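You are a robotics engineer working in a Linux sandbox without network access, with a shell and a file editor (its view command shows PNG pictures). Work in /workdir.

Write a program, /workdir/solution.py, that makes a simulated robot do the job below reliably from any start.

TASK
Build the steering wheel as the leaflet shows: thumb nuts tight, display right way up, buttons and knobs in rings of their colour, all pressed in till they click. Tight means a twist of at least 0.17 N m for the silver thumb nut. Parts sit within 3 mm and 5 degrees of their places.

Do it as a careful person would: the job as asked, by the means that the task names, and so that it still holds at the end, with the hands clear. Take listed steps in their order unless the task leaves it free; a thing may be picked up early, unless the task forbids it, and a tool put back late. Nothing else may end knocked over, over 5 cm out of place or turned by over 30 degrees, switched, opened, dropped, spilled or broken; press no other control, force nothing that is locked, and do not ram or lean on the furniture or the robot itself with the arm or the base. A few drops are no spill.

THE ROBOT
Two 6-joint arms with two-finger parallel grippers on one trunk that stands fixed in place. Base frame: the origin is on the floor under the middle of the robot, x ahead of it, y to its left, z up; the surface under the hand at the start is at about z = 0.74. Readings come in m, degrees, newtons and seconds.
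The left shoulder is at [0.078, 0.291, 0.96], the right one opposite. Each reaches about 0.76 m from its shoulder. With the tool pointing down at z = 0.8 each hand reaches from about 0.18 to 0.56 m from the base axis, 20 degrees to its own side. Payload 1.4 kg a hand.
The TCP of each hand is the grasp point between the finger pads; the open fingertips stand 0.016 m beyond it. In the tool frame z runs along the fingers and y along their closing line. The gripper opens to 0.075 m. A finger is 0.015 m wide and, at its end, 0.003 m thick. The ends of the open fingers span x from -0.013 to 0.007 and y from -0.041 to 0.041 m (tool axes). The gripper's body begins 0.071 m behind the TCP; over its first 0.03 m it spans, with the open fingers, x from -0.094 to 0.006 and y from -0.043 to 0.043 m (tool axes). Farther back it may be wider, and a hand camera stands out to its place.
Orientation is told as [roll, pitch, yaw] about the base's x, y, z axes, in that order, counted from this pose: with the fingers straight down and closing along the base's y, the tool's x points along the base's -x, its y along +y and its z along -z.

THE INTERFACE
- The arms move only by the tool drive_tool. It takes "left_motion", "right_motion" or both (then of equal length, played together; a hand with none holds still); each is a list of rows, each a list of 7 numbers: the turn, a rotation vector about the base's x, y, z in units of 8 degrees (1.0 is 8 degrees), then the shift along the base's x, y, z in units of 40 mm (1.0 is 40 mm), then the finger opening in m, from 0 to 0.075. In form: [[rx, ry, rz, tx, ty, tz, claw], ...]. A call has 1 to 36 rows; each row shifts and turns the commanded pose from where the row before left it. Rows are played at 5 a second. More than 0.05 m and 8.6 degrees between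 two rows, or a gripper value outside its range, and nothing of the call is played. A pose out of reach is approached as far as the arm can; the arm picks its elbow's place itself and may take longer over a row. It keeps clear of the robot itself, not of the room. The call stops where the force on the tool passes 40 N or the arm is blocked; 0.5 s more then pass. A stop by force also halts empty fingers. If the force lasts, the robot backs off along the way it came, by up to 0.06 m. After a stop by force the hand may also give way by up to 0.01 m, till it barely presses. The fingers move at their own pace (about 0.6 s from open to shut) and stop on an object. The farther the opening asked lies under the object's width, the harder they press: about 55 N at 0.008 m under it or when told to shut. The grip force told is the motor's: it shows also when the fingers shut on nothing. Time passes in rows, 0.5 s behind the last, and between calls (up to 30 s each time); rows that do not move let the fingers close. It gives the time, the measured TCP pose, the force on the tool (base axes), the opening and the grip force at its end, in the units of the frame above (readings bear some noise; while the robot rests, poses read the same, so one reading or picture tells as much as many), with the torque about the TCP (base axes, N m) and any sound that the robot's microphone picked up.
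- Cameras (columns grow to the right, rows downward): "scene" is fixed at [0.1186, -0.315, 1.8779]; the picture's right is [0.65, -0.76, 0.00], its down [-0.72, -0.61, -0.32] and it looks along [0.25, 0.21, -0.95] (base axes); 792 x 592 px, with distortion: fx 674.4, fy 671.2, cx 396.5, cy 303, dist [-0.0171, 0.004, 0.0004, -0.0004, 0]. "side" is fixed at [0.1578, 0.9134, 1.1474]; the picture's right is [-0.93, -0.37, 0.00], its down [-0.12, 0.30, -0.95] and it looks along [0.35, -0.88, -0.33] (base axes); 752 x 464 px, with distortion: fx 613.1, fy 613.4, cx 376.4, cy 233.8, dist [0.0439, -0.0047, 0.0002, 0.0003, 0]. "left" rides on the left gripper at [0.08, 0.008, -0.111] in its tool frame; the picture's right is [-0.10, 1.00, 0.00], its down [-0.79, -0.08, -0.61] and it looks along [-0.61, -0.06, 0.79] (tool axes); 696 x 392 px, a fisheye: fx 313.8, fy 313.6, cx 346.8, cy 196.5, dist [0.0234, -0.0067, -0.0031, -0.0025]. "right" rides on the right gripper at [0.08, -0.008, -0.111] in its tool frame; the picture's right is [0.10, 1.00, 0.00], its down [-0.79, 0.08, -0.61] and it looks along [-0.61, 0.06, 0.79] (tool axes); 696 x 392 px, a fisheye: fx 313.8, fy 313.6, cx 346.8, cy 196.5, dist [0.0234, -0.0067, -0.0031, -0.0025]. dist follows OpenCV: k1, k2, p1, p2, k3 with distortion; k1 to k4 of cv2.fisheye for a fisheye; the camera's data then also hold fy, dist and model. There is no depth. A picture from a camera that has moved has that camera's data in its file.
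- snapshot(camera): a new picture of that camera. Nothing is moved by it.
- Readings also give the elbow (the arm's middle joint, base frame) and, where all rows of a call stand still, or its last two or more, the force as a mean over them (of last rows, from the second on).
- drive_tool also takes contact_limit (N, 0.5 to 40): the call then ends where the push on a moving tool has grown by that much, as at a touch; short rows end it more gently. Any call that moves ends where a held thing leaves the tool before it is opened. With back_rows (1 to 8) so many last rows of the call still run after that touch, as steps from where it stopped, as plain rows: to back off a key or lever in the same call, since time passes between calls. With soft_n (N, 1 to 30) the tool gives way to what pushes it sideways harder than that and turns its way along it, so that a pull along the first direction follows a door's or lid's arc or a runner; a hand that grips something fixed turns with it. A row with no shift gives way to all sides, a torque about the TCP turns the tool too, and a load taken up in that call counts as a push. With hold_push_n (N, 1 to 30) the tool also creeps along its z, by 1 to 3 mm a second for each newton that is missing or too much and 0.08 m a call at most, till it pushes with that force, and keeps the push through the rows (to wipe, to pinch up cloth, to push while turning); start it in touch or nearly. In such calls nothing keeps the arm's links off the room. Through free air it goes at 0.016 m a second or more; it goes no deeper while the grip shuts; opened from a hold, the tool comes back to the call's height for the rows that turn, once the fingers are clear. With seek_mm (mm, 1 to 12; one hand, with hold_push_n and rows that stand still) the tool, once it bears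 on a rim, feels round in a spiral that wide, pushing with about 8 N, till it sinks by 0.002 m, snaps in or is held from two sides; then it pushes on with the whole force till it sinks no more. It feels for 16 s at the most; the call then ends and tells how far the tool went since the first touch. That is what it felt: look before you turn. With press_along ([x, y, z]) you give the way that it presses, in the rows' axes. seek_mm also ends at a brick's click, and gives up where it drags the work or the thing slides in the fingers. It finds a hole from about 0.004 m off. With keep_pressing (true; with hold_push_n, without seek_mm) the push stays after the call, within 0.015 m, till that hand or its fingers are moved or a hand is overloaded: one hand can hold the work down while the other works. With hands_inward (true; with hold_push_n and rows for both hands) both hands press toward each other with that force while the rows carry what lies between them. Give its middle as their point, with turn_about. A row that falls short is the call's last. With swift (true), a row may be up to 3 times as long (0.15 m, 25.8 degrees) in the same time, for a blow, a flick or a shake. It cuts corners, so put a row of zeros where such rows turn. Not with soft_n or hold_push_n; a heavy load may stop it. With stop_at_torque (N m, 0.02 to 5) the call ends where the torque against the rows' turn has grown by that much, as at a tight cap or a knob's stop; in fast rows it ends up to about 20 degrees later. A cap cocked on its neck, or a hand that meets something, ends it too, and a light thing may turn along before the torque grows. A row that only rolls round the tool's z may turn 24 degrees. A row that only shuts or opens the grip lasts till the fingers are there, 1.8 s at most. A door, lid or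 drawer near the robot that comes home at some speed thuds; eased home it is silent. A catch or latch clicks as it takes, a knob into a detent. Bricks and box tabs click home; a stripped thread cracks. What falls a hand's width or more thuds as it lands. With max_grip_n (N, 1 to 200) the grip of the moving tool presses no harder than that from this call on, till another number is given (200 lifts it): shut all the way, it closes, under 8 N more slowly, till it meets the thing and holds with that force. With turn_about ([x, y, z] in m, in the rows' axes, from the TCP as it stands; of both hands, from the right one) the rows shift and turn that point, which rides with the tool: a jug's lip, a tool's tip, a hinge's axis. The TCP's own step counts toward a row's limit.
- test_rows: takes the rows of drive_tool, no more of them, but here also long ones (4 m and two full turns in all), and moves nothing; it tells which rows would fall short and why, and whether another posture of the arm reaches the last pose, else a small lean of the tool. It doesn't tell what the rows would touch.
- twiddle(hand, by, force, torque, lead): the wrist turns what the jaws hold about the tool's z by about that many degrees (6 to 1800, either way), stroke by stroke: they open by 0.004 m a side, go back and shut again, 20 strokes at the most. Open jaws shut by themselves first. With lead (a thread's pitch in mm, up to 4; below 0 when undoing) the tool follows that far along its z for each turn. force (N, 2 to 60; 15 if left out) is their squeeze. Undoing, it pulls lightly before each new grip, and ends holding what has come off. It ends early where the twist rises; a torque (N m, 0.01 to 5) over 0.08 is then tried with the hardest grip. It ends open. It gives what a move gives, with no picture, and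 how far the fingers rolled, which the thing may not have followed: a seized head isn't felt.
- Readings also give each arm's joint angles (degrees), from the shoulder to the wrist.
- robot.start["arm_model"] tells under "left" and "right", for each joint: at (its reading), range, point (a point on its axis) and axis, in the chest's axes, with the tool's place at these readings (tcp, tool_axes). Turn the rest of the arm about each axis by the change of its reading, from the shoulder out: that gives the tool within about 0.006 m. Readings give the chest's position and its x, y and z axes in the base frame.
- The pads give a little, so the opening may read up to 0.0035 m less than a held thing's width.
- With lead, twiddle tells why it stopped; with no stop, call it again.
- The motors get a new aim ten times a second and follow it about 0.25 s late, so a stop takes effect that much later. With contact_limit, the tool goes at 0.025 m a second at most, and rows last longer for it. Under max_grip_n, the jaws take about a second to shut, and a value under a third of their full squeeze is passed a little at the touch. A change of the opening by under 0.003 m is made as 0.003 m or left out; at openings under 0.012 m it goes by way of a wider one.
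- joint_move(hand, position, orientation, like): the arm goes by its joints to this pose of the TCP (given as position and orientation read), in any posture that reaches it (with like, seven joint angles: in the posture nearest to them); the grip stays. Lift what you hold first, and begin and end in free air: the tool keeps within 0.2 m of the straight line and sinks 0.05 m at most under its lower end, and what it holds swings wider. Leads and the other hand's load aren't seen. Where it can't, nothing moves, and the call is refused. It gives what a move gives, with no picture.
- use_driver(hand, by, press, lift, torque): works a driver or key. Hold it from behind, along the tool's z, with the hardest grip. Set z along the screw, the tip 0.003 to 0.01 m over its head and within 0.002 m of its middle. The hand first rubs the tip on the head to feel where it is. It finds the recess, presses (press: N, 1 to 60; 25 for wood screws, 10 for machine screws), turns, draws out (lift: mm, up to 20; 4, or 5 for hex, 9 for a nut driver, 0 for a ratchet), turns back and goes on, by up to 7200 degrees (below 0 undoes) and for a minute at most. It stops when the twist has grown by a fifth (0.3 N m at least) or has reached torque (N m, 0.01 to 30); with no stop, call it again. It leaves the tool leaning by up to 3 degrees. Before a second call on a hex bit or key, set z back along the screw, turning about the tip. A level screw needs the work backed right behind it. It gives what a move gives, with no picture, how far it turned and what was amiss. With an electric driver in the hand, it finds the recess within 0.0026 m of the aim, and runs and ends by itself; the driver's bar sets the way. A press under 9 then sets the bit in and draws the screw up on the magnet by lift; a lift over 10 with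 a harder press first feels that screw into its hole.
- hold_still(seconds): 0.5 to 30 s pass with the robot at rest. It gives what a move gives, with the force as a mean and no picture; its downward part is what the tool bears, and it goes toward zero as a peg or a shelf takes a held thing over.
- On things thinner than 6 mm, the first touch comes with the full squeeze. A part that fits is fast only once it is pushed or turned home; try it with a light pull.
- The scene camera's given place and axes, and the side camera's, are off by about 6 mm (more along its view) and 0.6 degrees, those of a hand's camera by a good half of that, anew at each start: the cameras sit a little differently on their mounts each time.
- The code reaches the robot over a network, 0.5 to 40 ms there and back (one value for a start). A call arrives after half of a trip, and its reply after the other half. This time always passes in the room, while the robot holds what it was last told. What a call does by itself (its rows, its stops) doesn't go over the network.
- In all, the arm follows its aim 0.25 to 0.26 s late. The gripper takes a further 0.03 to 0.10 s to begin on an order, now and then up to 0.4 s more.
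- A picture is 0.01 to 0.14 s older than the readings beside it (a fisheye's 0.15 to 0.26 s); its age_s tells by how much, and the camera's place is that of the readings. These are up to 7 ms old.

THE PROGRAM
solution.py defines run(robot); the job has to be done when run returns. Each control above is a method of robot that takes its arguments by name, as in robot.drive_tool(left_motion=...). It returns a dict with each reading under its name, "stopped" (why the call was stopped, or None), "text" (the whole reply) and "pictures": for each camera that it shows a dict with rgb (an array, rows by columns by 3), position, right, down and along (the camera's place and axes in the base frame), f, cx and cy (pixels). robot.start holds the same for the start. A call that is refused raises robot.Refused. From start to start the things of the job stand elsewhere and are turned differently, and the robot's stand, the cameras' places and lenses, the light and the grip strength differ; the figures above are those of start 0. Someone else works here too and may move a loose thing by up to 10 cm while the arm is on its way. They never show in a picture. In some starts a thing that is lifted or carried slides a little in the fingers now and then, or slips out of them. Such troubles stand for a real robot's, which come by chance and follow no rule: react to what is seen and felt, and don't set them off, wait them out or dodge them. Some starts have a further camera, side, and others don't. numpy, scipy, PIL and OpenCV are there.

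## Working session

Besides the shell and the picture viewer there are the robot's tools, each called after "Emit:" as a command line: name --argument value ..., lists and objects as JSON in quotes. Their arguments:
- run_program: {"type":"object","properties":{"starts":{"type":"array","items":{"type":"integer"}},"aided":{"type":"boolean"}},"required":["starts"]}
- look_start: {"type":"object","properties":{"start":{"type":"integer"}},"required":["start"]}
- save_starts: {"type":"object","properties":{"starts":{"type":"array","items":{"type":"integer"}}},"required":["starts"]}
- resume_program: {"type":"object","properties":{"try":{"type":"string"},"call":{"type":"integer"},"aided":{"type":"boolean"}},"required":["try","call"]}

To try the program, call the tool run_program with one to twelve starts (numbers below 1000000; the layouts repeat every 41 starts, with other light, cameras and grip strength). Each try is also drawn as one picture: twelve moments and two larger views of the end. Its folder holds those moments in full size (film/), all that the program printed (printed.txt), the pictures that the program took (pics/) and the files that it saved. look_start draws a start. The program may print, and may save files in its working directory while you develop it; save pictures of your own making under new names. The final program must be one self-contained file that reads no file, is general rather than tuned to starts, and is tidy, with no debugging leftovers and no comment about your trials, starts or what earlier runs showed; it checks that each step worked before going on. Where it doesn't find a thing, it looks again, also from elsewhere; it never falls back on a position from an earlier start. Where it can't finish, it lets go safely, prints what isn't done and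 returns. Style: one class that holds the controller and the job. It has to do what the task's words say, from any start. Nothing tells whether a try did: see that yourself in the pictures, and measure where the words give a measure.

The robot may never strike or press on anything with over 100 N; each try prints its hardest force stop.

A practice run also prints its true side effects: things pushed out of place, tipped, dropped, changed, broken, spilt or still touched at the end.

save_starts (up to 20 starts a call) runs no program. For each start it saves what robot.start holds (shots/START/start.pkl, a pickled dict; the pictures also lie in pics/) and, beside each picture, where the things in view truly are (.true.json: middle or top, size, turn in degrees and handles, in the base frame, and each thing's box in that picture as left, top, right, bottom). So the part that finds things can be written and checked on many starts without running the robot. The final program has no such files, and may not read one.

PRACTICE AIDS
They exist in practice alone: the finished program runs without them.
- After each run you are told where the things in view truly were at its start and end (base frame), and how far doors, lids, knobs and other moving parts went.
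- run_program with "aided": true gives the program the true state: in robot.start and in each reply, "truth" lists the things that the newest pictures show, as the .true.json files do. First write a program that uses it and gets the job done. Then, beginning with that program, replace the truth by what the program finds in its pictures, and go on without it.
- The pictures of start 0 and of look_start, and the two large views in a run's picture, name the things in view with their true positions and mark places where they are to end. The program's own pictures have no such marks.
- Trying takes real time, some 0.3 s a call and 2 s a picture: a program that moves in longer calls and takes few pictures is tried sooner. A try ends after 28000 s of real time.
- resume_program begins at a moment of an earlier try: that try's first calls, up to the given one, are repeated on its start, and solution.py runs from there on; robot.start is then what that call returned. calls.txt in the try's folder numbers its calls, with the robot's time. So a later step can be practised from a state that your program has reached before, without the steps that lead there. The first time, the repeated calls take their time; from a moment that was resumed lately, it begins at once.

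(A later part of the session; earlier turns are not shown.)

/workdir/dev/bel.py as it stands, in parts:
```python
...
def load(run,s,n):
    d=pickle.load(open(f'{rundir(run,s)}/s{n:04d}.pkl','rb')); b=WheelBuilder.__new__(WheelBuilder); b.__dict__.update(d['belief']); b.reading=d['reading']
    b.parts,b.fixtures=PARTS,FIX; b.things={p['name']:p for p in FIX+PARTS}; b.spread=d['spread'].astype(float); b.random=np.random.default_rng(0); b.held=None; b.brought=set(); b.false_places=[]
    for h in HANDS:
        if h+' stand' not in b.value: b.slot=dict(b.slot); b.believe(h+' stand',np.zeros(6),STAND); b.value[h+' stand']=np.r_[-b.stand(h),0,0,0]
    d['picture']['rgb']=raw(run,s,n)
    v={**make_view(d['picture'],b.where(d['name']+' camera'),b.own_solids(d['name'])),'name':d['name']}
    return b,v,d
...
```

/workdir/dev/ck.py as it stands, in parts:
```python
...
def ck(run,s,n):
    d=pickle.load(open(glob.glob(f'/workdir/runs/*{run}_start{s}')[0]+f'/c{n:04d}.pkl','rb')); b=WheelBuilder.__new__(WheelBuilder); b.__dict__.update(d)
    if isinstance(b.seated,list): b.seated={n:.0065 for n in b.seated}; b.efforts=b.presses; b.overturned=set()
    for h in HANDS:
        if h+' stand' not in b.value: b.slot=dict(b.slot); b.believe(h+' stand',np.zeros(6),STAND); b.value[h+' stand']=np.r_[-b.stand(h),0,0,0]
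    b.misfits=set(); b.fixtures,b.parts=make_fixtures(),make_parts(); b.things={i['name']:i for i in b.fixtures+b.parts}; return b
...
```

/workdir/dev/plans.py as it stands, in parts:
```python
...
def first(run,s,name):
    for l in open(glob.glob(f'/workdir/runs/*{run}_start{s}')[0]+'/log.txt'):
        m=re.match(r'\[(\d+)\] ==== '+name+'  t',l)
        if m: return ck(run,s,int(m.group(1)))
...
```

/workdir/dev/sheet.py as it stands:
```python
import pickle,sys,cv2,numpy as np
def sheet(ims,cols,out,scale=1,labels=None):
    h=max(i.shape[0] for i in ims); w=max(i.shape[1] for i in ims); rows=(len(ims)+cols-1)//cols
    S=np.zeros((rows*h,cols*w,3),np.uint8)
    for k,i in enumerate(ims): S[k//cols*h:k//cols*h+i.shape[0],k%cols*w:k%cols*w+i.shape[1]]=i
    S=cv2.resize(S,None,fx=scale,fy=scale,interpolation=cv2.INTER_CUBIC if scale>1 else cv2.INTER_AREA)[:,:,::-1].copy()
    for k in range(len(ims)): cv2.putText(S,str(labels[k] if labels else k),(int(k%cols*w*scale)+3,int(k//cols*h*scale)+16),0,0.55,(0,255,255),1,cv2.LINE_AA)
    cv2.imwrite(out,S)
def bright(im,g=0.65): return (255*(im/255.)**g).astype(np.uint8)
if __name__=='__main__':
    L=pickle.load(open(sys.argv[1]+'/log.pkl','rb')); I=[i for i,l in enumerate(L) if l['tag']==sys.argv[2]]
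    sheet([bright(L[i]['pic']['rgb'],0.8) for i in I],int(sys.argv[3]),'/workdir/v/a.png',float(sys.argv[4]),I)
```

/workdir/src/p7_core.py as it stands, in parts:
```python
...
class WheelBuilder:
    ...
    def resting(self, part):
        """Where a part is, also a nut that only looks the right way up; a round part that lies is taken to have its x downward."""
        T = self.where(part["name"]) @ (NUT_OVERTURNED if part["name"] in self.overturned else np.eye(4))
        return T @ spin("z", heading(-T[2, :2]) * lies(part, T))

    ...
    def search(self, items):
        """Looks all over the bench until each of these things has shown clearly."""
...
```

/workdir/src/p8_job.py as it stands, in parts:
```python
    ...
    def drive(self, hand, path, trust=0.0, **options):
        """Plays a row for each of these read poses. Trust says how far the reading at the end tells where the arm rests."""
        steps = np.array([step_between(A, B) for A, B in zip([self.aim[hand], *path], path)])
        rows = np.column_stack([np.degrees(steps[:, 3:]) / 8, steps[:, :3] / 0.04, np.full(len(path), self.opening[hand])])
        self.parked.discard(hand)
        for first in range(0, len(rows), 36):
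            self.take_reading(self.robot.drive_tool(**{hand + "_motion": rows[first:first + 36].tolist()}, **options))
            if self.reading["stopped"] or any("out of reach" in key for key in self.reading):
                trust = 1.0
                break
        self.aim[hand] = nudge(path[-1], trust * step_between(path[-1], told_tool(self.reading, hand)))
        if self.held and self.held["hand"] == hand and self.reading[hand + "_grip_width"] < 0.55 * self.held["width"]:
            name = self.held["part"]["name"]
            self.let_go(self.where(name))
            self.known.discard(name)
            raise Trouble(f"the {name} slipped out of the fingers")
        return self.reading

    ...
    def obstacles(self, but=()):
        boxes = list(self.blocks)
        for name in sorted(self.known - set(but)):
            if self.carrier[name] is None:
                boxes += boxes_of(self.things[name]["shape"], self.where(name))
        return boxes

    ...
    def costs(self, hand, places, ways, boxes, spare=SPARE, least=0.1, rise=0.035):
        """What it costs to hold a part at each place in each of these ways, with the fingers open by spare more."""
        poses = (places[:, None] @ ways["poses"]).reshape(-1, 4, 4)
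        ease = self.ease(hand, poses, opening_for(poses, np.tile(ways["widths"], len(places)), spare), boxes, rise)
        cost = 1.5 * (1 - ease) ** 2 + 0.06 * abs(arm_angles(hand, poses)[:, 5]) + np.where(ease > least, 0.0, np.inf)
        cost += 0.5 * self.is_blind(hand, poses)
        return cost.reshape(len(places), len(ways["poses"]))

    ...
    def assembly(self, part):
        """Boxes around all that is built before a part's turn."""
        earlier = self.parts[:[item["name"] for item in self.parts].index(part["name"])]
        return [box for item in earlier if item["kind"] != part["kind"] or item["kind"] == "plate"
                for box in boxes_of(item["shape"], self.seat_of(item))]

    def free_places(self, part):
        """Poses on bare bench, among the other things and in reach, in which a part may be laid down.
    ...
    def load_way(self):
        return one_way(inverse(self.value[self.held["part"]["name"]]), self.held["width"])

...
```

View /workdir/v/a.png

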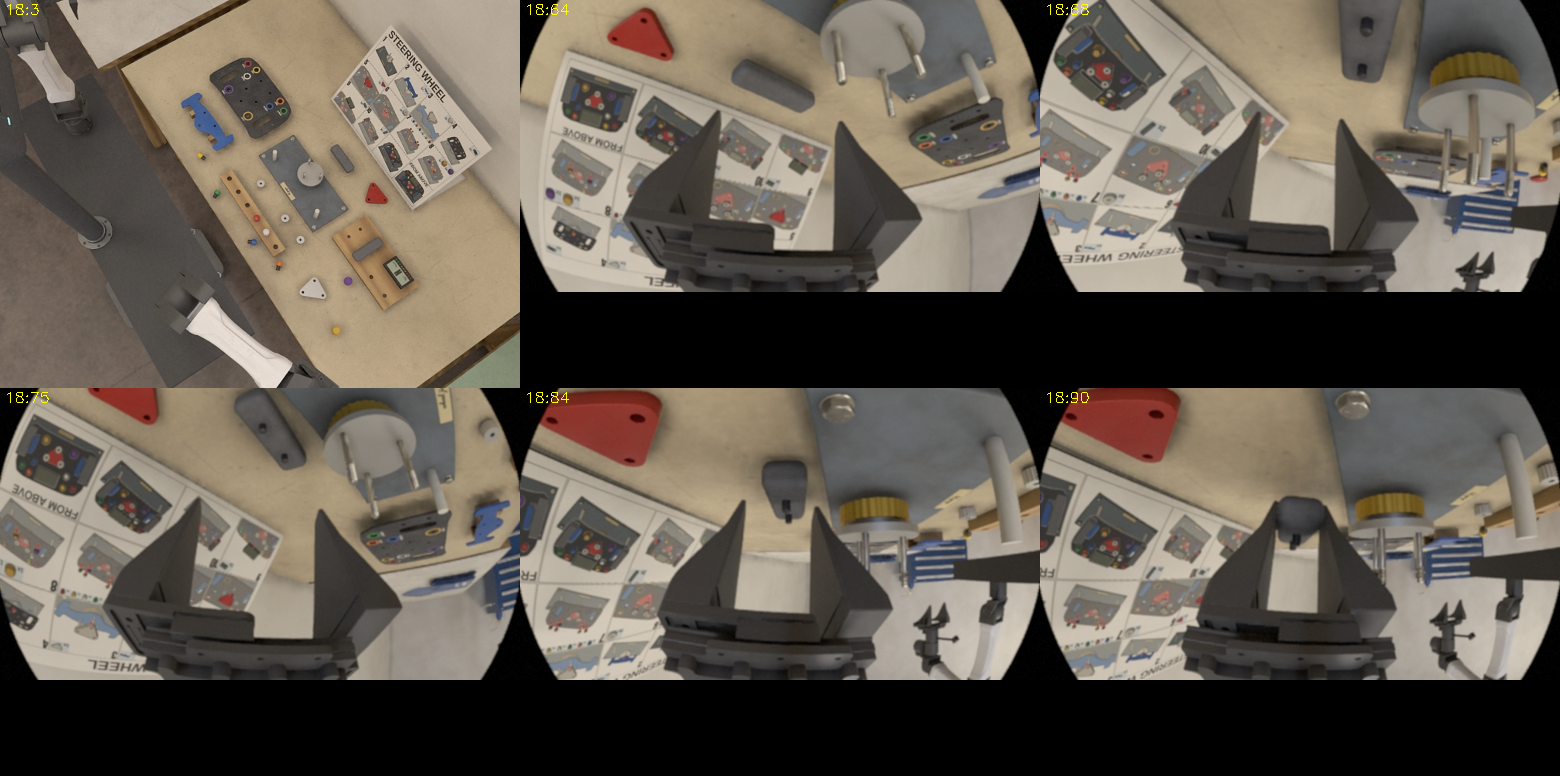

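```bash
cd /workdir; cat dev/ck.py; cat dev/core.py; cat > dev/t1.py <<'E'
from ck import *
import bel
b=ck('032',18,72)
b2,v,d=bel.load('032',18,94)
b.value,b.carrier,b.slot,b.spread,b.angles=b2.value,b2.carrier,b2.slot,b2.spread,b2.angles
p=b.things['right grip']; print(b.carrier['right grip'])
b.held=dict(hand='right',part=p,width=.027,square=False)
print(b.resting(p)[2,2])
P=b.free_places(p); print(len(P), np.unique(P[:,2,2].round(2),return_counts=True))
boxes=b.obstacles()+b.assembly(p)
c=b.costs('right',P,b.load_way(),boxes)[:,0]
for u in np.unique(P[:,2,2].round(2)): m=P[:,2,2].round(2)==u; print(u,c[m].min(),len(np.unique(P[m][:,:2,3].round(1),axis=0)))
print(np.unique(P[P[:,2,2]>.99][:,:2,3].round(3),axis=0))
E
cd dev; python t1.py
```

```text
from core import *
def ck(run,s,n):
    d=pickle.load(open(glob.glob(f'/workdir/runs/*{run}_start{s}')[0]+f'/c{n:04d}.pkl','rb')); b=WheelBuilder.__new__(WheelBuilder); b.__dict__.update(d)
    if isinstance(b.seated,list): b.seated={n:.0065 for n in b.seated}; b.efforts=b.presses; b.overturned=set()
    for h in HANDS:
        if h+' stand' not in b.value: b.slot=dict(b.slot); b.believe(h+' stand',np.zeros(6),STAND); b.value[h+' stand']=np.r_[-b.stand(h),0,0,0]
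    b.misfits=set(); b.fixtures,b.parts=make_fixtures(),make_parts(); b.things={i['name']:i for i in b.fixtures+b.parts}; return b
def showtool(T): return np.r_[T[:3, 3] * 1e3, wrap(heading(T[:3, 1]) - 90), math.degrees(math.atan2(-T[2, 0], -T[2, 2])), math.degrees(math.asin(T[2, 1]))].round().astype(int)
import pickle,sys
import glob
exec(compile(''.join(open(f).read() for f in sorted(glob.glob('/workdir/src/p*.py'))),'src','exec'))
from sheet import sheet,bright
DOWN=np.diag([-1.,1.,-1.])
def read(r,h): return pose(r[h+'_position'],Rotation.from_euler('xyz',r[h+'_orientation'],degrees=True).as_matrix()@DOWN)
def gripper(w,g=0.0):
    S=[]
    for s in (1,-1):
        h=w*500
        P=[(7,0,16),(-4,0,16),(7,2.5,16),(-4,2.5,16),(7,0,-62),(7,30,-62),(-75,0,-62),(-75,28,-62)]
        S.append(solid([(x,s*(y+h),z) for x,y,z in P]))
    S.append(prism(rectangle(-94,12,-70,70),-90,-56))
    return S
def hview(l,camera=None):
    p=l['pic']; C=told_camera(p); U,_,V=np.linalg.svd(C[:3,:3]); C[:3,:3]=U@V
    if l['cam'] not in HANDS: return make_view(p,C)
    T=read(l['read'],l['cam'])
    if camera is not None: T=camera@inverse(C)@T; C=camera
    return make_view(p,C,screens_of(gripper(l['read'][l['cam']+'_grip_width']),T))
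def draw(view,shape,T,screens=(),k=2,im=None,crop=False):
    if im is None: im=cv2.resize(bright(view['picture']['rgb'],.8),None,fx=k,fy=k,interpolation=cv2.INTER_CUBIC)
    t=edge_table(view,shape,T,screens,3)
    if t is None: return im
    ok=(t['weights']*np.exp(-.5*(t['offsets']/.8)**2)).sum(1)>.2
    for p,o in zip(t['pixels'],ok): cv2.circle(im,tuple(np.round(((p+.5)*k-.5)*8).astype(int)),8,(0,255,0) if o else (255,0,255),-1,cv2.LINE_AA,3)
    if crop:
        c=(t['pixels'].min(0)+t['pixels'].max(0))/2*k; im=cv2.getRectSubPix(im,(crop,crop),tuple(map(float,c)))
    return im
def cov(*s): 
    s=np.array(s,float); return np.diag(np.r_[s[:3]*MM,np.radians(s[3:])]**2)
def learn(build,par,free,obs,iters=4,spread=None,verbose=True,wide=0):
    """obs: list of [view, T_expected, T_fit]; joint refinement of the dimensions"""
    for it in range(iters):
        shape=build(par); alt=[build({**par,k:par[k]+1e-4}) for k in free]
        H=np.eye(len(free))*0.05; g=np.zeros(len(free)); rs=[]
        for o in obs:
            view,T0,T=o[:3]; sp=spread if len(o)<4 else o[3]
            w=max(1.0,(wide or 1.8)*(1-it/max(iters-3,1)))
            t=edge_table(view,shape,T,(),int(2.5*w+2))
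            if t is None: continue
            T=o[2]=nudge(T,settle_edges(t,np.linalg.inv(sp),step_between(T,T0),[w]*4)[0])
            t=edge_table(view,shape,T,(),int(2.5*w+2))
            if t is None: continue
            b=t['weights']*np.exp(-.5*(t['offsets']/w)**2); tot=b.sum(1); tr=tot/(tot+.15); r=(b*t['offsets']).sum(1)/(tot+1e-9)
            eye=carry(inverse(T),view['camera'][:3,3]); P0=visible_edges(shape,eye)[0]; Jp=np.zeros((len(r),len(free)))
            for j,a in enumerate(alt):
                P1=visible_edges(a,eye)[0]
                if P1.shape!=P0.shape: continue
                d=(P1-P0)[t['keep']]@T[:3,:3].T/1e-4; d[np.linalg.norm(d,axis=1)>0.02]=0
                Jp[:,j]=(d*t['jacobian'][:,:3]).sum(1)
            J=t['jacobian']; pri=np.linalg.inv(sp); A=J.T@(J*tr[:,None])+np.pad(pri,(0,1))+np.diag([0]*6+[10.]); B=J.T@(Jp*tr[:,None]); ga=J.T@(tr*r)+np.r_[pri@step_between(T,T0),0]
            H+=Jp.T@(Jp*tr[:,None])-B.T@np.linalg.solve(A,B); g+=Jp.T@(tr*r)-B.T@np.linalg.solve(A,ga); rs.append((np.sqrt((tr*r*r).sum()/tr.sum()),tr.mean()/.85))
        d=np.linalg.solve(H,g)
        for k,x in zip(free,d): par[k]+=x
    if verbose:
        print('rms,share',np.round(np.mean(rs,0),3),'min share',np.round(np.min(rs,0)[1],2)); sd=np.sqrt(np.diag(np.linalg.inv(H)))
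        print(' '.join(f'{k}={par[k]:.2f}({s:.2f})' for k,s in zip(free,sd)))
    return par
right
-0.999967455087823
20 (array([0.29, 1.  ]), array([ 2, 18]))
0.29 inf 1
1.0 inf 4
[[ 0.328  0.036]
 [ 0.382 -0.342]
 [ 0.4   -0.504]
 [ 0.436 -0.36 ]]
```

```bash
cd /workdir; dev/K 032 37 1085 1180 170 | grep -v "fingers ok\|rack ok\|tray ok" | cut -c1-160 | tail -62
```

```text
[1089] see r right grip ok 0.98  
[1089] plan_load -> sqTrue w27.1 seat
[1091] see r right grip ok 0.80/0.68  
[1091] look_at_work -> (([3.9, 1.6, 45.9]), 'tilt 0.9')
[1093] see r right grip ok 0.56/0.63  
[1093] look_at_work -> (([-2.5, -0.1, 30.]), 'tilt 0.2')
[1095] see r right grip ok 0.55/0.62  
[1095] look_at_work -> (([-0.8, 0.2, 16.3]), 'tilt 0.5')
[1097] d r n7 [431 -213 825 0 -6 0] e76 P3 F [-0.3 0. 1.7] w27.1 g60 
[1098] d r n6 [431 -213 825 0 -6 0] e76 P3 F [-0.9 -0.1 3.6] w27.1 g60 
[1099] see r right grip ok 0.57/0.60  
[1099] look_at_work -> (([-0.1, 0.4, 4.8]), 'tilt 0.3')
[1099] height_over_seat -> 5.1
[1100] d r n2 [432 -216 825 0 -6 2] e76 {'hold_push_n': 8, 'seek_mm': 5} F [0.4 -0.3 8.4] w27.0 g60 {'went since the first tou': [-0.0001, -0.001, 0.0002]}
[1101] see r right grip ok 0.58/0.48  
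[1101] look_at_work -> (([-0.4, 0.2, 5.]), 'tilt 1.6')
[1101] height_over_seat -> 5.1
[1101] press 
[1108] d r n6 [433 -221 826 0 -6 0] e76 P2 F [-1. 0.5 3.7] w27.0 g60 
[1108] release 
[1111] seen_at_seat -> (None, '')
[1114] seen_at_seat -> (([2.7, -1.7, 2.9, 1.3, -1.4, -0.4]), '')
[1114] press_home 
[1121] d r n7 [434 -210 844 15 0 0] e81 P3 F [0.3 0.7 3.6] w0.0 g43 
[1122] d r n6 [434 -210 844 15 0 0] e81 P3 F [-0.1 0.7 3.7] w0.0 g44 
[1122] press 
[1134] seen_at_seat -> (None, '')
[1137] seen_at_seat -> (None, '')
[1140] seen_at_seat -> (None, '')
[1140] TROUBLE in confirm the right grip does not sit at its seat
[1140] recover 
[1141] ==== right grip t2226
[1141] plan -> right cost 0.03 tool [429 -213 821 0 8 0] rel pitch 8 w28.0 seat
[1149] TROUBLE in inspect the right grip is not where it was
[1149] recover 
[1150] ==== right grip t2246
[1150] search ['right grip']
[1152] spot s right grip 0.43 p0.53 e0.79 r-1 [430 -223 802 8 0] 
[1154] spot l right grip 0.49 p0.68 e0.69 r2 [136 189 754 90 90] 
[1164] spot l right grip 0.60 p0.80 e0.74 r0 [375 540 748 0 0] 
[1166] spot l right grip 0.98 p0.91 e0.97 r-1 [427 -218 802 8 0] 
[1166] search -> ['missing']
[1166] plan -> right cost 0.02 tool [426 -219 821 8 8 0] rel pitch 8 w28.0 seat
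[1175] TROUBLE in inspect the right grip is not where it was
[1175] recover 
[1176] GIVE UP right grip
[1176] check_over 
[1177] seen_at_seat -> (([0.1, -0. , -0.8, 0.1, -0.1, 0.]), '| true [473 -33 803] y-175 t0 bel-true [2.3 -1.7 -1.4] y-90 t0')
[1178] seen_at_seat -> (([0.5, -0.1, 1.4, -0. , 0.4, 0.]), '| true [474 -157 803] y13 t0 bel-true [1.8 -1.7 -1.3] y-90 t0')
[1179] seen_at_seat -> (([0.2, -0. , 1. , 0. , 0.1, 0.]), '| true [509 -30 803] y131 t0 bel-true [2.3 -1.6 -1.6] y-90 t0')
[1180] seen_at_seat -> (([0.5, -0.3, -1.3, -0.2, -0.2, -0.]), '| true [510 -160 803] y-147 t0 bel-true [1.8 -1.6 -1.5] y-90 t0')
```

```bash
cd /workdir; dev/K 032 37 1122 1134 170; dev/M 032 37 1095 1101 1111 1114 1134 1137 1143 1145 1166 raw=1 cols=3 w=520
```

```text
[1122] d r n6 [434 -210 844 15 0 0] e81 P3 F [-0.1 0.7 3.7] w0.0 g44 
[1122] press 
[1134] seen_at_seat -> (None, '')
```

View /workdir/v/a.png

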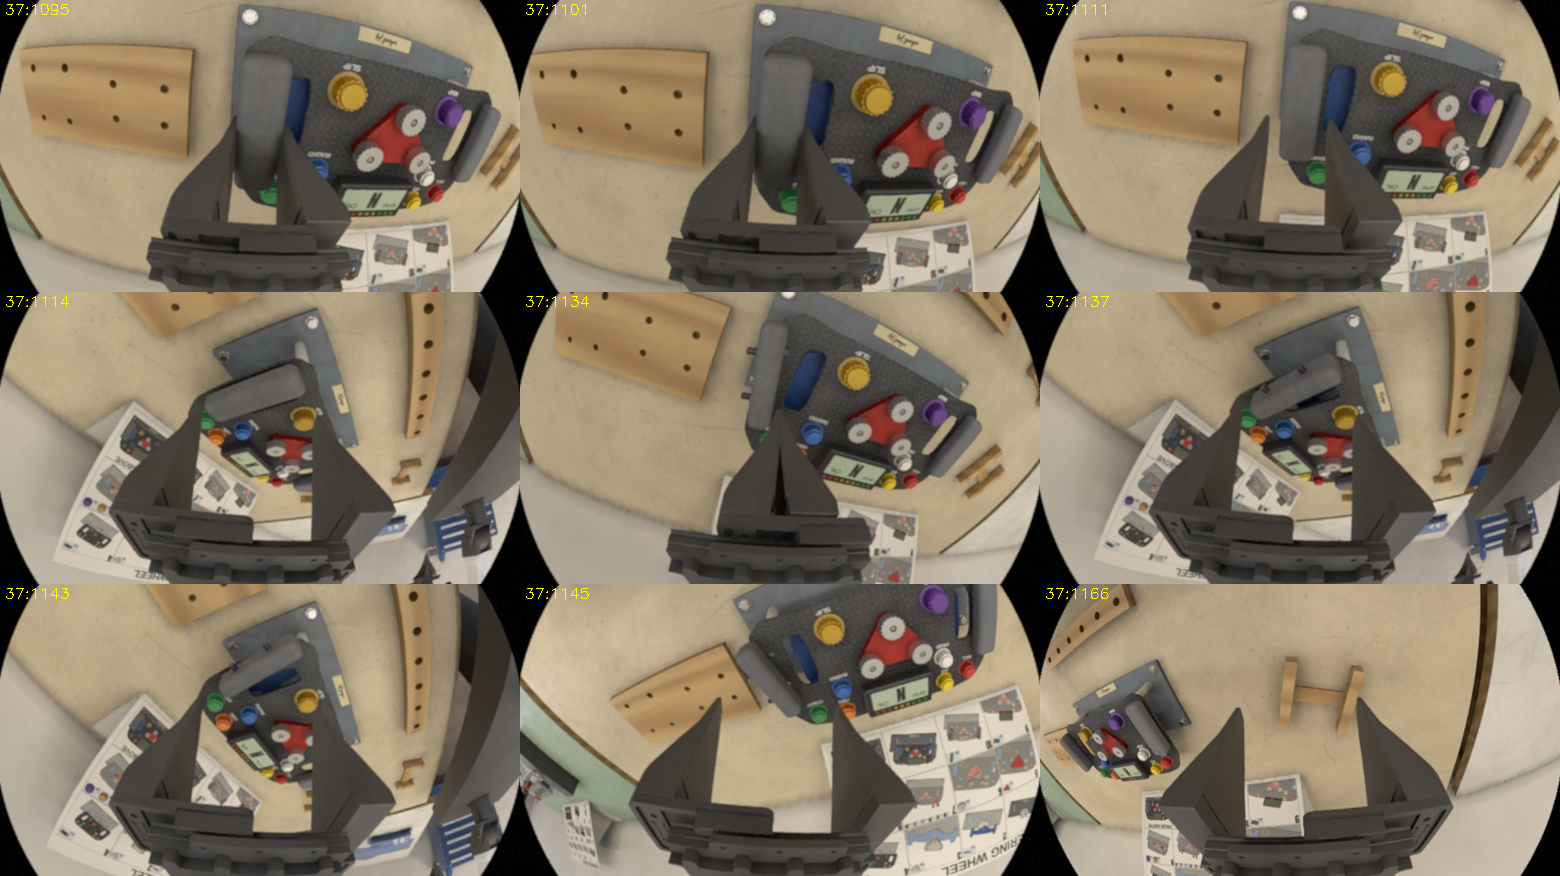

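```bash
cd /workdir; ls runs | sed 's/_start.*//' | sort | uniq -c | tail -22 | tr '\n' ' '; echo; for f in runs/02[0-9]_start*/log.txt runs/03*_start*/log.txt; do grep -H "slipped out" $f | sed 's/runs\///; s/\/log.txt//; s/TROUBLE in drive the//; s/slipped out of the fingers//' | tr '\n' ' ' | sed 's/0[0-9][0-9]_start[0-9]*://2g'; grep -q "slipped out" $f && echo; done
```

```text
      1 011       1 012       1 013       1 014       1 015       1 016       4 017       4 018       1 019      12 020      12 021       1 022      12 023       1 024       1 025      10 026      12 027      12 028      12 029       3 030      12 031      12 032 
021_start42:[166]  paddle bar  
023_start41:[142]  clamp plate  
023_start81:[34]  left grip  [577]  blue button  
026_start95:[65]  right grip  
027_start49:[190]  clamp plate  
027_start5:[210]  clamp plate  [687]  orange button  [988]  display  [1026]  display  
029_start29:[543]  blue button  
029_start5:[1029]  display  
031_start15:[133]  display  
032_start15:[935]  green button  
032_start18:[1001]  display  
032_start23:[445]  white button  [884]  purple knob  
032_start32:[33]  paddle bar  
032_start34:[554]  white button  [1002]  display  
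```

```bash
cd /workdir; cat src/p3_vision.py; dev/L 032 37 1083 1101 200 | grep "grip\|wheel"
```

```text
# ---------------------------------------------------------------- pictures

def to_pixels(picture, points):
    """Pixels of points that are given in the camera's frame."""
    x, y, z = np.moveaxis(np.asarray(points, float), -1, 0)
    k = picture.get("dist", np.zeros(5))
    if picture.get("model") == "fisheye":
        radius = np.hypot(x, y) + 1e-12
        angle = np.minimum(np.arctan2(radius, z), 1.45)
        a2 = angle * angle
        scale = angle * (1 + a2 * (k[0] + a2 * (k[1] + a2 * (k[2] + a2 * k[3])))) / radius
        u, v = x * scale, y * scale
    else:
        a, b = x / np.maximum(z, 1e-3), y / np.maximum(z, 1e-3)
        r2 = np.minimum(a * a + b * b, 2.0)
        scale = 1 + r2 * (k[0] + r2 * (k[1] + r2 * k[4]))
        u = a * scale + 2 * k[2] * a * b + k[3] * (r2 + 2 * a * a)
        v = b * scale + k[2] * (r2 + 2 * b * b) + 2 * k[3] * a * b
    return np.stack([picture["f"] * u + picture["cx"], picture.get("fy", picture["f"]) * v + picture["cy"]], -1)


def told_camera(picture):
    return pose(picture["position"], np.array([picture["right"], picture["down"], picture["along"]], float).T)


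def in_picture(picture, pixels, border=3):
    rows, columns = picture["rgb"].shape[:2]
    u, v = pixels[..., 0], pixels[..., 1]
    inside = (u > border) & (v > border) & (u < columns - 1 - border) & (v < rows - 1 - border)
    if picture.get("model") == "fisheye":
        inside &= np.hypot(u - picture["cx"], v - picture["cy"]) < 0.485 * columns - border
    return inside


def sample(image, pixels):
    flat = pixels.reshape(pixels.shape[0], -1, 2).astype(np.float32)
    values = cv2.remap(image, flat[..., 0], flat[..., 1], cv2.INTER_LINEAR, borderMode=cv2.BORDER_REPLICATE)
    return values.reshape(pixels.shape[:-1] + image.shape[2:])


def along_loop(loop, spacing):
    """Evenly spaced points on a closed polygon, and their directions."""
    edges = np.roll(loop, -1, axis=0) - loop
    lengths = np.linalg.norm(edges, axis=1)
    ends = np.cumsum(lengths)
    count = max(int(ends[-1] / spacing), 8)
    run = (np.arange(count) + 0.5) * ends[-1] / count
    which = np.searchsorted(ends, run)
    directions = edges[which] / lengths[which, None]
    return loop[which] + directions * (run - ends[which] + lengths[which])[:, None], directions


def hidden(eye, points, planes, margin):
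    """Which points lie behind the convex solid with these planes, grown by margin."""
    room = margin - planes[:, :3] @ eye - planes[:, 3]
    slope = (points - eye) @ planes[:, :3].T
    with np.errstate(divide="ignore", invalid="ignore"):
        crossing = room / slope
    enter = np.where(slope < 0, crossing, 0.0).max(1)
    leave = np.where(slope >= 0, crossing, np.inf).min(1)
    distance = np.linalg.norm(points - eye, axis=1)
    return (enter < leave) & (enter < 1 - 2.5 * max(margin, 0) / distance)


def visible_edges(shape, eye):
    """Points on the edges of a shape that an eye (in its frame) sees: place, direction and contrast."""
    found = []
    for feature in shape:
        kind, corners = feature["kind"], feature["points"]
        if feature["contrast"] is None:
            continue
        spacing = np.linalg.norm(corners.mean(0) - eye) * feature["spacing"]
        if kind == "solid":
            look = unit(corners.mean(0) - eye)
            across = unit(np.cross(look, np.eye(3)[np.argmin(abs(look))]))
            rays = corners - eye
            flat = np.stack([rays @ across, rays @ np.cross(across, look)], 1) / np.maximum(rays @ look, 1e-3)[:, None]
            points, directions = along_loop(corners[ConvexHull(flat).vertices], spacing)
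        else:
            points, directions = along_loop(corners, spacing)
            if np.cross(corners, np.roll(corners, -1, axis=0)).sum(0) @ (eye - corners.mean(0)) < 0:
                continue
            if kind == "wall":
                facing = np.einsum("ij,ij->i", np.cross(directions, UP), eye - points) > 0
                points = points - np.outer(facing * feature["depth"], UP)
        keep = np.ones(len(points), bool)
        for other in shape:
            if other["kind"] == "solid" and other is not feature:
                keep &= ~hidden(eye, points, other["planes"], -0.4 * MM)
        found.append((points[keep], directions[keep], np.broadcast_to(feature["contrast"], (keep.sum(), 2, 3))))
    if not found:
        return np.zeros((0, 3)), np.zeros((0, 3)), np.zeros((0, 2, 3))
    return tuple(np.concatenate(column) for column in zip(*found))


def edge_table(view, shape, T, screens, reach):
    """Searches across each visible edge of a shape at pose T for steps of the expected contrast.

    Gives how each edge point moves across its edge with the pose and with a swelling of all outlines
    (pixels), and the offsets and weights of the steps that were found.
    """
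    picture, to_camera = view["picture"], inverse(view["camera"])
    eye = view["camera"][:3, 3]
    points, directions, contrast = visible_edges(shape, carry(inverse(T), eye))
    points, directions = carry(T, points), directions @ T[:3, :3].T
    pixels = to_pixels(picture, carry(to_camera, points))
    keep = in_picture(picture, pixels, 4)
    for planes in screens:
        keep &= ~hidden(eye, points, planes, 1.2 * MM)
    points, directions, contrast, pixels = points[keep], directions[keep], contrast[keep], pixels[keep]
    if len(points) < 6:
        return None
    rate = np.stack([to_pixels(picture, carry(to_camera, points + 1e-5 * axis)) - pixels for axis in np.eye(3)], 2) / 1e-5
    tangent = unit(np.einsum("ijk,ik->ij", rate, directions))
    outward = np.stack([-tangent[:, 1], tangent[:, 0]], 1)
    push = np.einsum("ij,ijk->ik", outward, rate)
    jacobian = np.column_stack([push, np.cross(points - T[:3, 3], push), np.ones(len(points))])
    run = np.arange(-reach - 2, reach + 3)
    spots = pixels[:, None] + run[None, :, None] * outward[:, None]
    colours = sum(sample(view["image"], spots + side * tangent[:, None]) for side in (-1.2, 0, 1.2)) / 3
    steepness = np.linalg.norm(colours[:, 2:] - colours[:, :-2], axis=2)
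    before, here, after = steepness[:, :-2], steepness[:, 1:-1], steepness[:, 2:]
    peak = (here > before) & (here >= after) & in_picture(picture, spots[:, 2:-2], 2)
    offsets = run[2:-2] + np.clip(0.5 * (before - after) / np.minimum(before - 2 * here + after, -1e-9), -0.5, 0.5)
    logs = np.log(colours + 0.04)
    strength = np.einsum("ijk,ilk->ijl", logs[:, :-4] - logs[:, 4:], contrast).max(2)
    weights = peak * np.clip(1.4 * strength - 0.4, 0, 1)
    return {"jacobian": jacobian, "offsets": offsets, "weights": weights, "points": points,
            "pixels": pixels, "outward": outward, "keep": keep}


def settle_edges(table, prior, lag, widths):
    """The pose step that lays the edges on their likeliest steps, in ever narrower windows."""
    jacobian, step = table["jacobian"], np.zeros(7)
    swelling = np.diag([0, 0, 0, 0, 0, 0, 1.0])
    for width in widths:
        misses = table["offsets"] - (jacobian @ step)[:, None]
        belief = table["weights"] * np.exp(-0.5 * (misses / width) ** 2)
        total = belief.sum(1)
        trust = total / (total + 0.15)
        aims = (belief * table["offsets"]).sum(1) / (total + 1e-9)
        weight = trust / max(width, 1.0) ** 2
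        information = jacobian.T @ (jacobian * weight[:, None]) + swelling
        step = np.linalg.solve(information + np.pad(prior, (0, 1)), jacobian.T @ (weight * aims) + np.r_[prior @ lag, 0])
    information = information[:6, :6] - np.outer(information[:6, 6], information[6, :6]) / information[6, 6]
    return step[:6], information, trust


def fit_shape(view, shape, T, spread, screens=(), reach=8, start=None):
    """Fits a shape to a picture; T is where it is expected, and spread the covariance of that.

    Gives the pose, what the picture tells of it, and the share of the edge points that were found.
    """
    prior = inverse(spread)
    fitted = T if start is None else start
    for span in (reach, max(reach // 2, 3), 3):
        table = edge_table(view, shape, fitted, screens, span)
        if table is None:
            return {"pose": T, "information": np.zeros((6, 6)), "share": 0.0, "count": 0}
        widths = np.geomspace(max(span / 2.5, 0.8), 0.8, 6)
        step, information, trust = settle_edges(table, prior, step_between(fitted, T), widths)
        fitted = nudge(fitted, step)
    return {"pose": fitted, "information": information, "share": float(trust.mean() / 0.85), "count": len(trust)}


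def make_view(picture, camera, solids=()):
    """A picture with its camera's pose, and a mask of the pixels that these solids leave open."""
    image = np.asarray(picture["rgb"], np.float32) / 255
    mask = in_picture(picture, np.stack(np.indices(image.shape[:2])[::-1], -1)).astype(np.float32)
    for body in solids:
        corners = carry(inverse(camera), body["points"])
        points = np.linspace(corners[:, None], corners[None], 6).reshape(-1, 3)
        if (points[:, 2] > 0.02).any():
            pixels = to_pixels(picture, points[points[:, 2] > 0.02])
            cv2.fillConvexPoly(mask, cv2.convexHull(np.clip(pixels, -5000, 5000).round().astype(np.int32)), 0)
    return {"picture": picture, "camera": camera, "open": mask, "image": cv2.GaussianBlur(image, (0, 0), 0.6)}
[1084] see r right grip ok 0.97 n184 [-0.9 0.5 0.1 0. 0.1 0.1] sd [2.1 1.1 1.1 0.4 0.4 0.3] 
[1089] see r right grip ok 0.98 n134 [0. 0.1 0.2 -0.4 -0.6 -0.1] sd [1.3 1.3 1.5 2.3 2.4 1.5] 
[1091] see r right grip ok 0.80/0.68 n134 [0.1 0.1 -0.1 -0.3 -0.3 -0.2] sd [0.6 0.3 1.1 1. 0.8 0.3] 
[1091] see r wheel plate ok 0.75/0.75 n142 [-3.9 0.6 0.2 -0.1 0.6 0.3] sd [3.5 2.9 3. 0.4 0.6 0.5] | true [448 -95 800] y-90 t0 bel-true [2.6 -2. -0.5] y-90 t0
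[1093] see r right grip ok 0.56/0.63 n131 [0.1 0.1 -0.2 -0.2 -0.5 0.] sd [0.5 0.3 1. 0.8 0.7 0.3] 
[1093] see r wheel plate ok 0.89 n107 [1.4 -0.3 0.3 0. -0.2 -0.2] sd [1.4 0.9 1.3 0.2 0.3 0.2] | true [448 -95 800] y-90 t0 bel-true [2.6 -2. -0.5] y-90 t0
[1095] see r right grip ok 0.55/0.62 n129 [0.1 0. -0.2 -0.1 -0.1 0.1] sd [0.5 0.2 0.9 0.8 0.7 0.3] 
[1095] see r wheel plate ok 0.92 n109 [0.2 -0. 0.1 0. -0. -0.] sd [1.2 0.8 1.2 0.2 0.3 0.2] | true [448 -95 800] y-90 t0 bel-true [2.6 -2. -0.5] y-90 t0
[1099] see r right grip ok 0.57/0.60 n130 [0.1 0.1 -0.2 -0. -0.3 -0.1] sd [0.5 0.2 0.9 0.8 0.7 0.3] 
[1099] see r wheel plate ok 0.92 n123 [-0.1 -0.6 0. 0. 0. -0.1] sd [3.5 2.8 3.2 0.4 0.7 0.5] | true [448 -95 800] y-90 t0 bel-true [2.6 -2. -0.5] y-90 t0
[1101] see r right grip ok 0.58/0.48 n129 [0.1 0.1 -0.2 -0.2 -0.3 -0.1] sd [0.4 0.2 0.9 0.8 0.7 0.3] 
[1101] see r wheel plate ok 0.86 n130 [0.5 -2.9 -1. -0.2 -0.1 -0.2] sd [3.6 3. 3.3 0.4 0.7 0.6] | true [448 -95 800] y-90 t0 bel-true [2.6 -2. -0.5] y-90 t0
```

```bash
cd /workdir; cat > dev/ins.py <<'E'
import re,glob,sys
for f in sorted(glob.glob(f'/workdir/runs/{sys.argv[1]}_start*/log.txt')):
    s=f.split('start')[1].split('/')[0]; cur=None; out=[]
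    for l in open(f):
        m=re.match(r'\[(\d+)\] ==== (.*?) (aside)? ?t\d+',l)
        if m:
            if cur and len(cur)>1: out.append(cur)
            cur=[f'{m[1]} {m[2]}:'] if re.search(sys.argv[2],m[2]) else None
        if cur is None: continue
        if 'height_over_seat' in l: cur.append(l.split()[-1])
        elif 'seek_mm' in l: cur.append('seek')
        elif l.strip().endswith('press'): cur.append('P')
        elif 'press_home' in l: cur.append('HOME')
        elif l.strip().endswith('release') and len(cur)>1: cur.append('rel')
        elif 'seen_at_seat' in l:
            m=re.search(r'array\(\[(.*?)\]',l); cur.append('seen'+(','.join(x.strip() for x in m[1].split(',')[:3]) if m else 'NO'))
        elif 'TROUBLE' in l: cur.append('TROUBLE')
        elif 'check_over' in l: out.append(cur); cur=None; continue
        if 'HEARD' in l: cur.append(l.split('HEARD')[1].split()[0].upper())
    if cur and len(cur)>1: out.append(cur)
    for c in out:
        if len(c)>2: print(s,' '.join(c))
E
python dev/ins.py 032 "grip|display"; python dev/ins.py 029 "grip|display"
```

```text
15 1084 display: 7.1 seek 2.5 P rel seen-0.7,0.6,1.7 HOME P SNAP seen0.1,0.4,-0.
15 1146 left grip: 8.7 seek 7.6 8.9 seek 1.7 P SNAP rel seen0.3,-0.1,1.
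15 1208 right grip: 7.6 seek 7.1 10.9 seek 7.3 1.1 P SNAP rel seen0.9,0.1,-0.2
18 72 right grip: TROUBLE TROUBLE rel
18 99 right grip: TROUBLE TROUBLE rel
18 1026 display: 7.3 seek 1.4 P rel seen-1.2,0.4,1.9 HOME P SNAP seen0.7,0.4,-0.5
18 1085 left grip: 8.0 seek 1.3 P SNAP rel seen0.4,-0.1,0.8
19 938 display: 6.4 seek 1.4 P rel seenNO seenNO seenNO TROUBLE
19 988 display: 2.0 P rel seen0.4,-0.1,7.9 seen1.1,0.4,5.3 seen1.1,0.5,5.5 TROUBLE
19 1077 display: 6.9 seek 1.1 P rel seen-0.8,0.6,1.8 HOME P SNAP seen0.1,0.4,0.
19 1143 left grip: 2.3 P SNAP rel seen-0.6,0.2,1.6
19 1231 right grip: 0.6 P SNAP rel seen0.8,-0.,-0.2
22 872 display: 8.1 seek inf 1.7 P SNAP rel seen-0.8,0.1,1.1
22 929 left grip: 2.6 P SNAP rel seen-0.5,0.5,1.4
22 971 right grip: 1.1 P SNAP rel seen0.6,-0.1,0.1
23 1070 display: 2.2 P SNAP rel seen-0.9,-0.5,0.6
23 1111 left grip: 0.3 P SNAP rel seen1.,-0.1,-0.4
23 1148 right grip: 2.8 P SNAP rel seenNO seen0.2,-0.4,1.3
25 821 display: 6.6 seek 0.5 P SNAP rel seen-0.9,0.4,0.7
25 891 left grip: 8.2 seek 0.1 P SNAP rel seen-0.8,0.2,2.7
25 928 right grip: 1.5 P SNAP rel seen0.2,0.1,1.
28 860 display: 0.3 P SNAP rel seen-0.6,-0.5,0.4
28 900 left grip: 8.4 seek 1.9 P SNAP rel seen-0.1,-0.5,1.8
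28 941 right grip: 0.5 P SNAP rel seen0.9,0.,0.2
30 910 display: 7.8 seek 6.8 8.9 seek 4.5 P rel seenNO seen-0.5,0.1,9.9 seen1.5,0.8,9.2 TROUBLE
30 1004 display: inf seek 0.1 P rel seen-0.2,0.9,2. HOME P SNAP seen0.2,0.5,0.5
30 1065 left grip: 7.1 seek 1.3 P rel seenNO seen0.1,0.2,2.1 HOME P SNAP seen0.4,0.1,0.9
30 1128 right grip: 7.2 seek 7.0 7.8 seek 7.3 1.8 P SNAP rel seen0.6,0.1,0.7
34 1003 display: 7.9 seek 3.2 P rel seen-0.9,0.2,1.8 HOME P SNAP seen0.,0.4,0.1
34 1128 left grip: 10.2 seek inf 15.0 seek 14.4 10.1 seek 5.3 3.7 P SNAP rel seen1.,-0.2,-0.
34 1209 right grip: 0.4 P SNAP rel seen1.,0.,-0.2
36 1040 display: 6.4 seek 1.2 P rel seen-0.8,0.3,1.9 HOME P SNAP seen0.2,0.4,-0.
36 1116 left grip: -0.0 P SNAP rel seen1.2,-0.,-0.7
36 1151 right grip: 4.1 seek -0.4 P rel seen1.5,-0.1,1. HOME P SNAP seen0.7,0.1,0.1
37 988 display: 3.6 P rel seen-1.,-0.6,-0.2 HOME P SNAP seen0.4,0.6,-1.2
37 1039 left grip: 1.0 P SNAP rel seen0.2,0.1,0.9
37 1075 right grip: 5.1 seek 5.1 P rel seenNO seen2.7,-1.7,2.9 HOME P seenNO seenNO seenNO TROUBLE
10 879 display: 7.0 seek 0.7 P rel seen-0.7,0.5,1.6 HOME P SNAP seen0.3,0.7,-0.3
10 965 left grip: 8.4 seek 1.5 P SNAP rel seen1.1,-0.,-0.2
10 1004 right grip: 1.3 P SNAP rel seen1.,0.1,-0.4
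14 876 display: 9.4 seek 4.7 P rel seenNO seen-0.8,-0.3,1.9 HOME P SNAP seen0.7,0.4,-1.4
14 942 left grip: 0.7 P SNAP rel seen0.4,-0.1,0.9
14 981 right grip: 8.7 seek 2.0 P SNAP rel seen0.5,0.2,0.8
2 953 display: 0.8 P rel seen-0.8,0.4,1.8 HOME P seen-0.,0.3,1.6 TROUBLE
2 1018 display: HOME P seen-0.1,0.3,1.5 TROUBLE
2 1040 display: HOME P SNAP seen0.1,0.4,0.5
2 1060 left grip: 1.4 P SNAP rel seen0.4,-0.2,0.8
2 1098 right grip: -0.2 P rel seen0.3,0.9,0.1 HOME P seen-0.1,0.9,0.1 TROUBLE
2 1159 right grip: HOME P seen-0.1,0.8,0.3 TROUBLE
2 1180 right grip: HOME P seen-0.1,0.8,0.2
21 845 display: 5.9 seek -0.6 P rel seen-1.,0.3,1.1 HOME P SNAP seen0.3,0.6,-0.8
21 902 left grip: -0.1 P SNAP rel seen0.2,0.1,1.
21 987 right grip: -0.1 P SNAP rel seen1.9,0.,0.6
29 960 display: 10.7 seek 4.8 P SNAP rel seen-1.,0.2,0.6
29 1003 left grip: 7.6 seek 1.0 P rel seen0.2,-0.3,2.4 HOME P SNAP seen0.2,0.2,0.5
29 1105 right grip: 13.8 seek 4.5 P rel seenNO seen-0.7,-0.2,4. HOME P seenNO seen-0.7,-0.3,3.9 TROUBLE
29 1164 right grip: HOME P seenNO seen-0.7,-0.2,4. TROUBLE
29 1185 right grip: HOME P seenNO seen-0.8,-0.2,3.8 TROUBLE
3 901 display: 8.6 seek 1.3 P SNAP rel seen-0.8,0.2,0.8
3 941 left grip: 0.4 P SNAP rel seen0.3,0.,0.9
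3 981 right grip: 1.1 P SNAP rel seen0.8,0.3,0.3
33 919 display: 7.3 seek 6.2 7.8 seek 6.8 7.8 seek 6.9 TROUBLE rel
33 1003 display: 7.0 seek 3.0 P rel seenNO seenNO seen-0.4,-2.2,-0.8 HOME P SNAP seen0.4,0.7,-1.1
33 1071 left grip: 7.5 seek 0.4 P SNAP POP rel seen0.3,-0.1,2.4
33 1112 right grip: 1.2 P SNAP rel seen0.6,0.1,0.8
35 937 display: TROUBLE rel
35 995 left grip: 1.2 P SNAP rel seen0.3,-0.2,1.1
35 1056 right grip: 7.0 seek 0.0 P SNAP rel seen0.3,0.1,1.
42 757 display: 1.0 P SNAP rel seen-1.1,0.1,-1.6
42 792 left grip: 8.5 seek 1.5 P SNAP rel seen0.2,-0.3,0.9
42 829 right grip: 0.4 P SNAP rel seen0.5,-0.4,0.2
49 911 display: -1.0 P SNAP POP rel SNAP seen-0.5,0.4,-0.6
49 949 left grip: 1.2 P SNAP rel seen0.3,0.1,0.9
49 989 right grip: 1.9 P SNAP rel seen0.7,0.,0.2
5 1089 left grip: 8.5 seek 1.6 P SNAP rel seen0.3,-0.,0.8
5 1132 right grip: -0.3 P SNAP rel seen1.2,0.1,-0.6
80 998 display: 8.1 seek 8.3 1.8 P rel seen-0.8,0.4,1.9 HOME P SNAP seen-0.,0.5,0.4
80 1073 left grip: 1.5 P SNAP rel seen-0.3,0.3,2.
80 1113 right grip: 0.3 P SNAP rel seen0.4,0.1,1.1
```

```bash
cd /workdir; dev/L 032 19 938 1046 200 | grep " d r\| d l\|plan\|display" | sed 's/ sd \[[^]]*\]//; s/ tz [-0-9.]*//' | cut -c1-170 | awk 'NR>14' | sed -n '1,36p'; dev/M 032 19 968 970 981 984 1034 1040 raw=1 cols=3 w=520
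```

```text
[949] d r n6 t1980 [488 -483 768 52 36 -8] e97 {'contact_limit': 15} F [-0.7 0.5 0.9] w57.7 g0 
[950] d r n1 t1982 [489 -484 768 52 36 -8] e96 F [-1.6 1. 1.] w45.8 g50 
[951] d r n6 t1983 [489 -484 800 52 36 -8] e94 F [0.4 -0.4 -0.8] w45.8 g50 
[952] see r display ok 0.89 n298 [-0.7 0.2 -0.2 -0.4 -0.1 -1.6] | true [488 -483 782] y-121 t0 bel-true [2.3 0.3 1.2] y-121 t1
[952] plan_load -> sqTrue w45.8 seat
[953] d r n19 t1988 [603 -47 875 84 37 -8] e39 F [-2.2 -0.9 -0.3] w45.5 g50 
[955] see r display ok 0.88 n297 [-0.1 -0. -0.1 0. -0. -0.3] | true [599 -47 857] y-89 t1 bel-true [3.7 4. 0.4] y-89 t1
[956] d r n7 t1991 [597 -47 846 84 36 -7] e44 {'contact_limit': 15} F [-0.8 -0.1 -1.3] w45.5 g49 
[958] see r display ok 0.83/0.84 n297 [-0.1 -0.1 0.1 0.1 0. -0.1] | true [596 -49 831] y-90 t0 bel-true [3.1 3.9 -0.1] y-90 t1
[959] d r n5 t1995 [599 -47 838 84 36 -7] e46 {'contact_limit': 15} F [3.5 1.9 -0.5] w45.5 g49 
[961] see r display ok 0.83/0.83 n297 [-0. -0. -0. 0. 0. -0.2] | true [597 -48 821] y-90 t0 bel-true [3. 3.3 0.3] y-90 t0
[962] d r n5 t1998 [603 -47 838 84 36 -8] e46 {'contact_limit': 15} F [-2.3 -0.3 -0.3] w45.5 g49 
[963] d r n5 t2000 [600 -47 832 84 36 -7] e47 {'contact_limit': 15} F [0.4 0.1 -0.8] w45.5 g48 
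[964] d r n7 t2002 [601 -47 827 84 37 -8] e48 {'hold_push_n': 3} F [0.1 -0.3 4.2] w45.3 g49 
[965] d r n6 t2003 [601 -47 828 84 37 -8] e48 {'hold_push_n': 3} F [-1.3 -0.6 2.7] w45.3 g49 
[967] see r display ok 0.82/0.83 n297 [-0.1 -0. 0. -0.4 0.1 -0.4] | true [600 -49 814] y-91 t1 bel-true [2.1 4.2 -2.6] y-91 t0
[968] d r n2 t2022 [597 -41 822 85 39 -12] e62 {'hold_push_n': 8, 'seek_mm': 5} F [-0.2 -0.2 7.6] w45.3 g48 row 2: it sank and bears again, or is held from two sides {'we
[969] see r display ok WIDE 0.58/0.83 n297 [-0.1 0.5 -0.2 -2.9 0.3 -1.9] | true [598 -45 809] y-90 t5 bel-true [0.9 7.4 -2.4] y-90 t5
[970] d r n3 t2023 [596 -42 820 85 39 -12] e62 F [0.1 -1.3 7.3] w45.3 g48 
[971] d r n3 t2024 [596 -42 817 85 39 -12] e63 F [0.9 -2.6 17.5] w45.3 g47 
[972] d r n3 t2026 [592 -43 813 85 39 -11] e64 F [0.3 -4.7 22.9] w45.3 g48 
[973] d r n3 t2027 [590 -44 808 85 39 -11] e64 F [1.7 -4.2 26.4] w45.3 g48 
[974] d r n3 t2028 [589 -44 804 85 39 -10] e64 F [1.9 -4.9 32.2] w45.3 g48 
[975] d r n8 t2030 [596 -41 820 85 40 -12] e64 F [2.8 -2.9 9.4] w45.3 g48 
[976] d r n6 t2032 [596 -41 823 85 39 -13] e63 {'hold_push_n': 2} F [2.1 -1.1 4.5] w45.3 g48 
[977] d r n1 t2033 [594 -43 823 85 38 -12] e62 F [0.2 -0.1 1.7] w57.0 g0 
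[978] d r n6 t2034 [573 -47 851 86 36 -9] e62 F [0.4 -0.7 -3.] w57.3 g0 
[980] d r n7 t2037 [576 -125 903 70 30 0] e45 F [-3.3 -0.9 -0.4] w75.0 g0 
[985] d r n14 t2043 [548 -45 872 -5 28 1] e58 F [-1.4 -0.2 0.2] w75.0 g0 
[987] TROUBLE in confirm the display does not sit at its seat
[988] d r n6 t2046 [549 -50 908 -5 28 0] e51 F [-0.6 0.2 -0.8] w75.0 g0 
[988] ==== display t2046
[988] plan -> right cost 0.64 tool [600 -48 823 82 40 -8] rel pitch 41 w46.5 seat
[989] d r n12 t2050 [563 -100 899 54 29 1] e58 F [2.3 1.4 -0.5] w75.0 g0 
[990] spot r display 0.46 p0.60 e0.75 r2 [611 -44 809 -83 23] | true [609 -47 814] y-83 t22 bel-true [3.7 2.9 -1.] y-83 t23
[991] d r n12 t2054 [551 -40 913 -4 30 1] e51 F [-1.1 -0.8 -0.6] w75.0 g0 Traceback (most recent call last):
  File "/workdir/dev/M", line 10, in <module>
    import os; A=sorted(int(os.path.basename(f)[1:5]) for f in glob.glob(d+'/s[0-9]*.pkl')); B=sorted((int(os.path.basename(f).split('_')[0]),f) for f in glob.glob(d+'/pics/*.png') if not os.path.basename(f).startswith('000_')); im=cv2.imread(B[len(B)-len(A)+A.index(int(n))][1]); im=cv2.resize((255*(im/255.)**.75).astype(np.uint8),None,fx=2,fy=2,interpolation=cv2.INTER_CUBIC)
                                                                                                                                                                                                                                                                   ~~~~~~~^^^^^^^^
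ValueError: 968 is not in list
```

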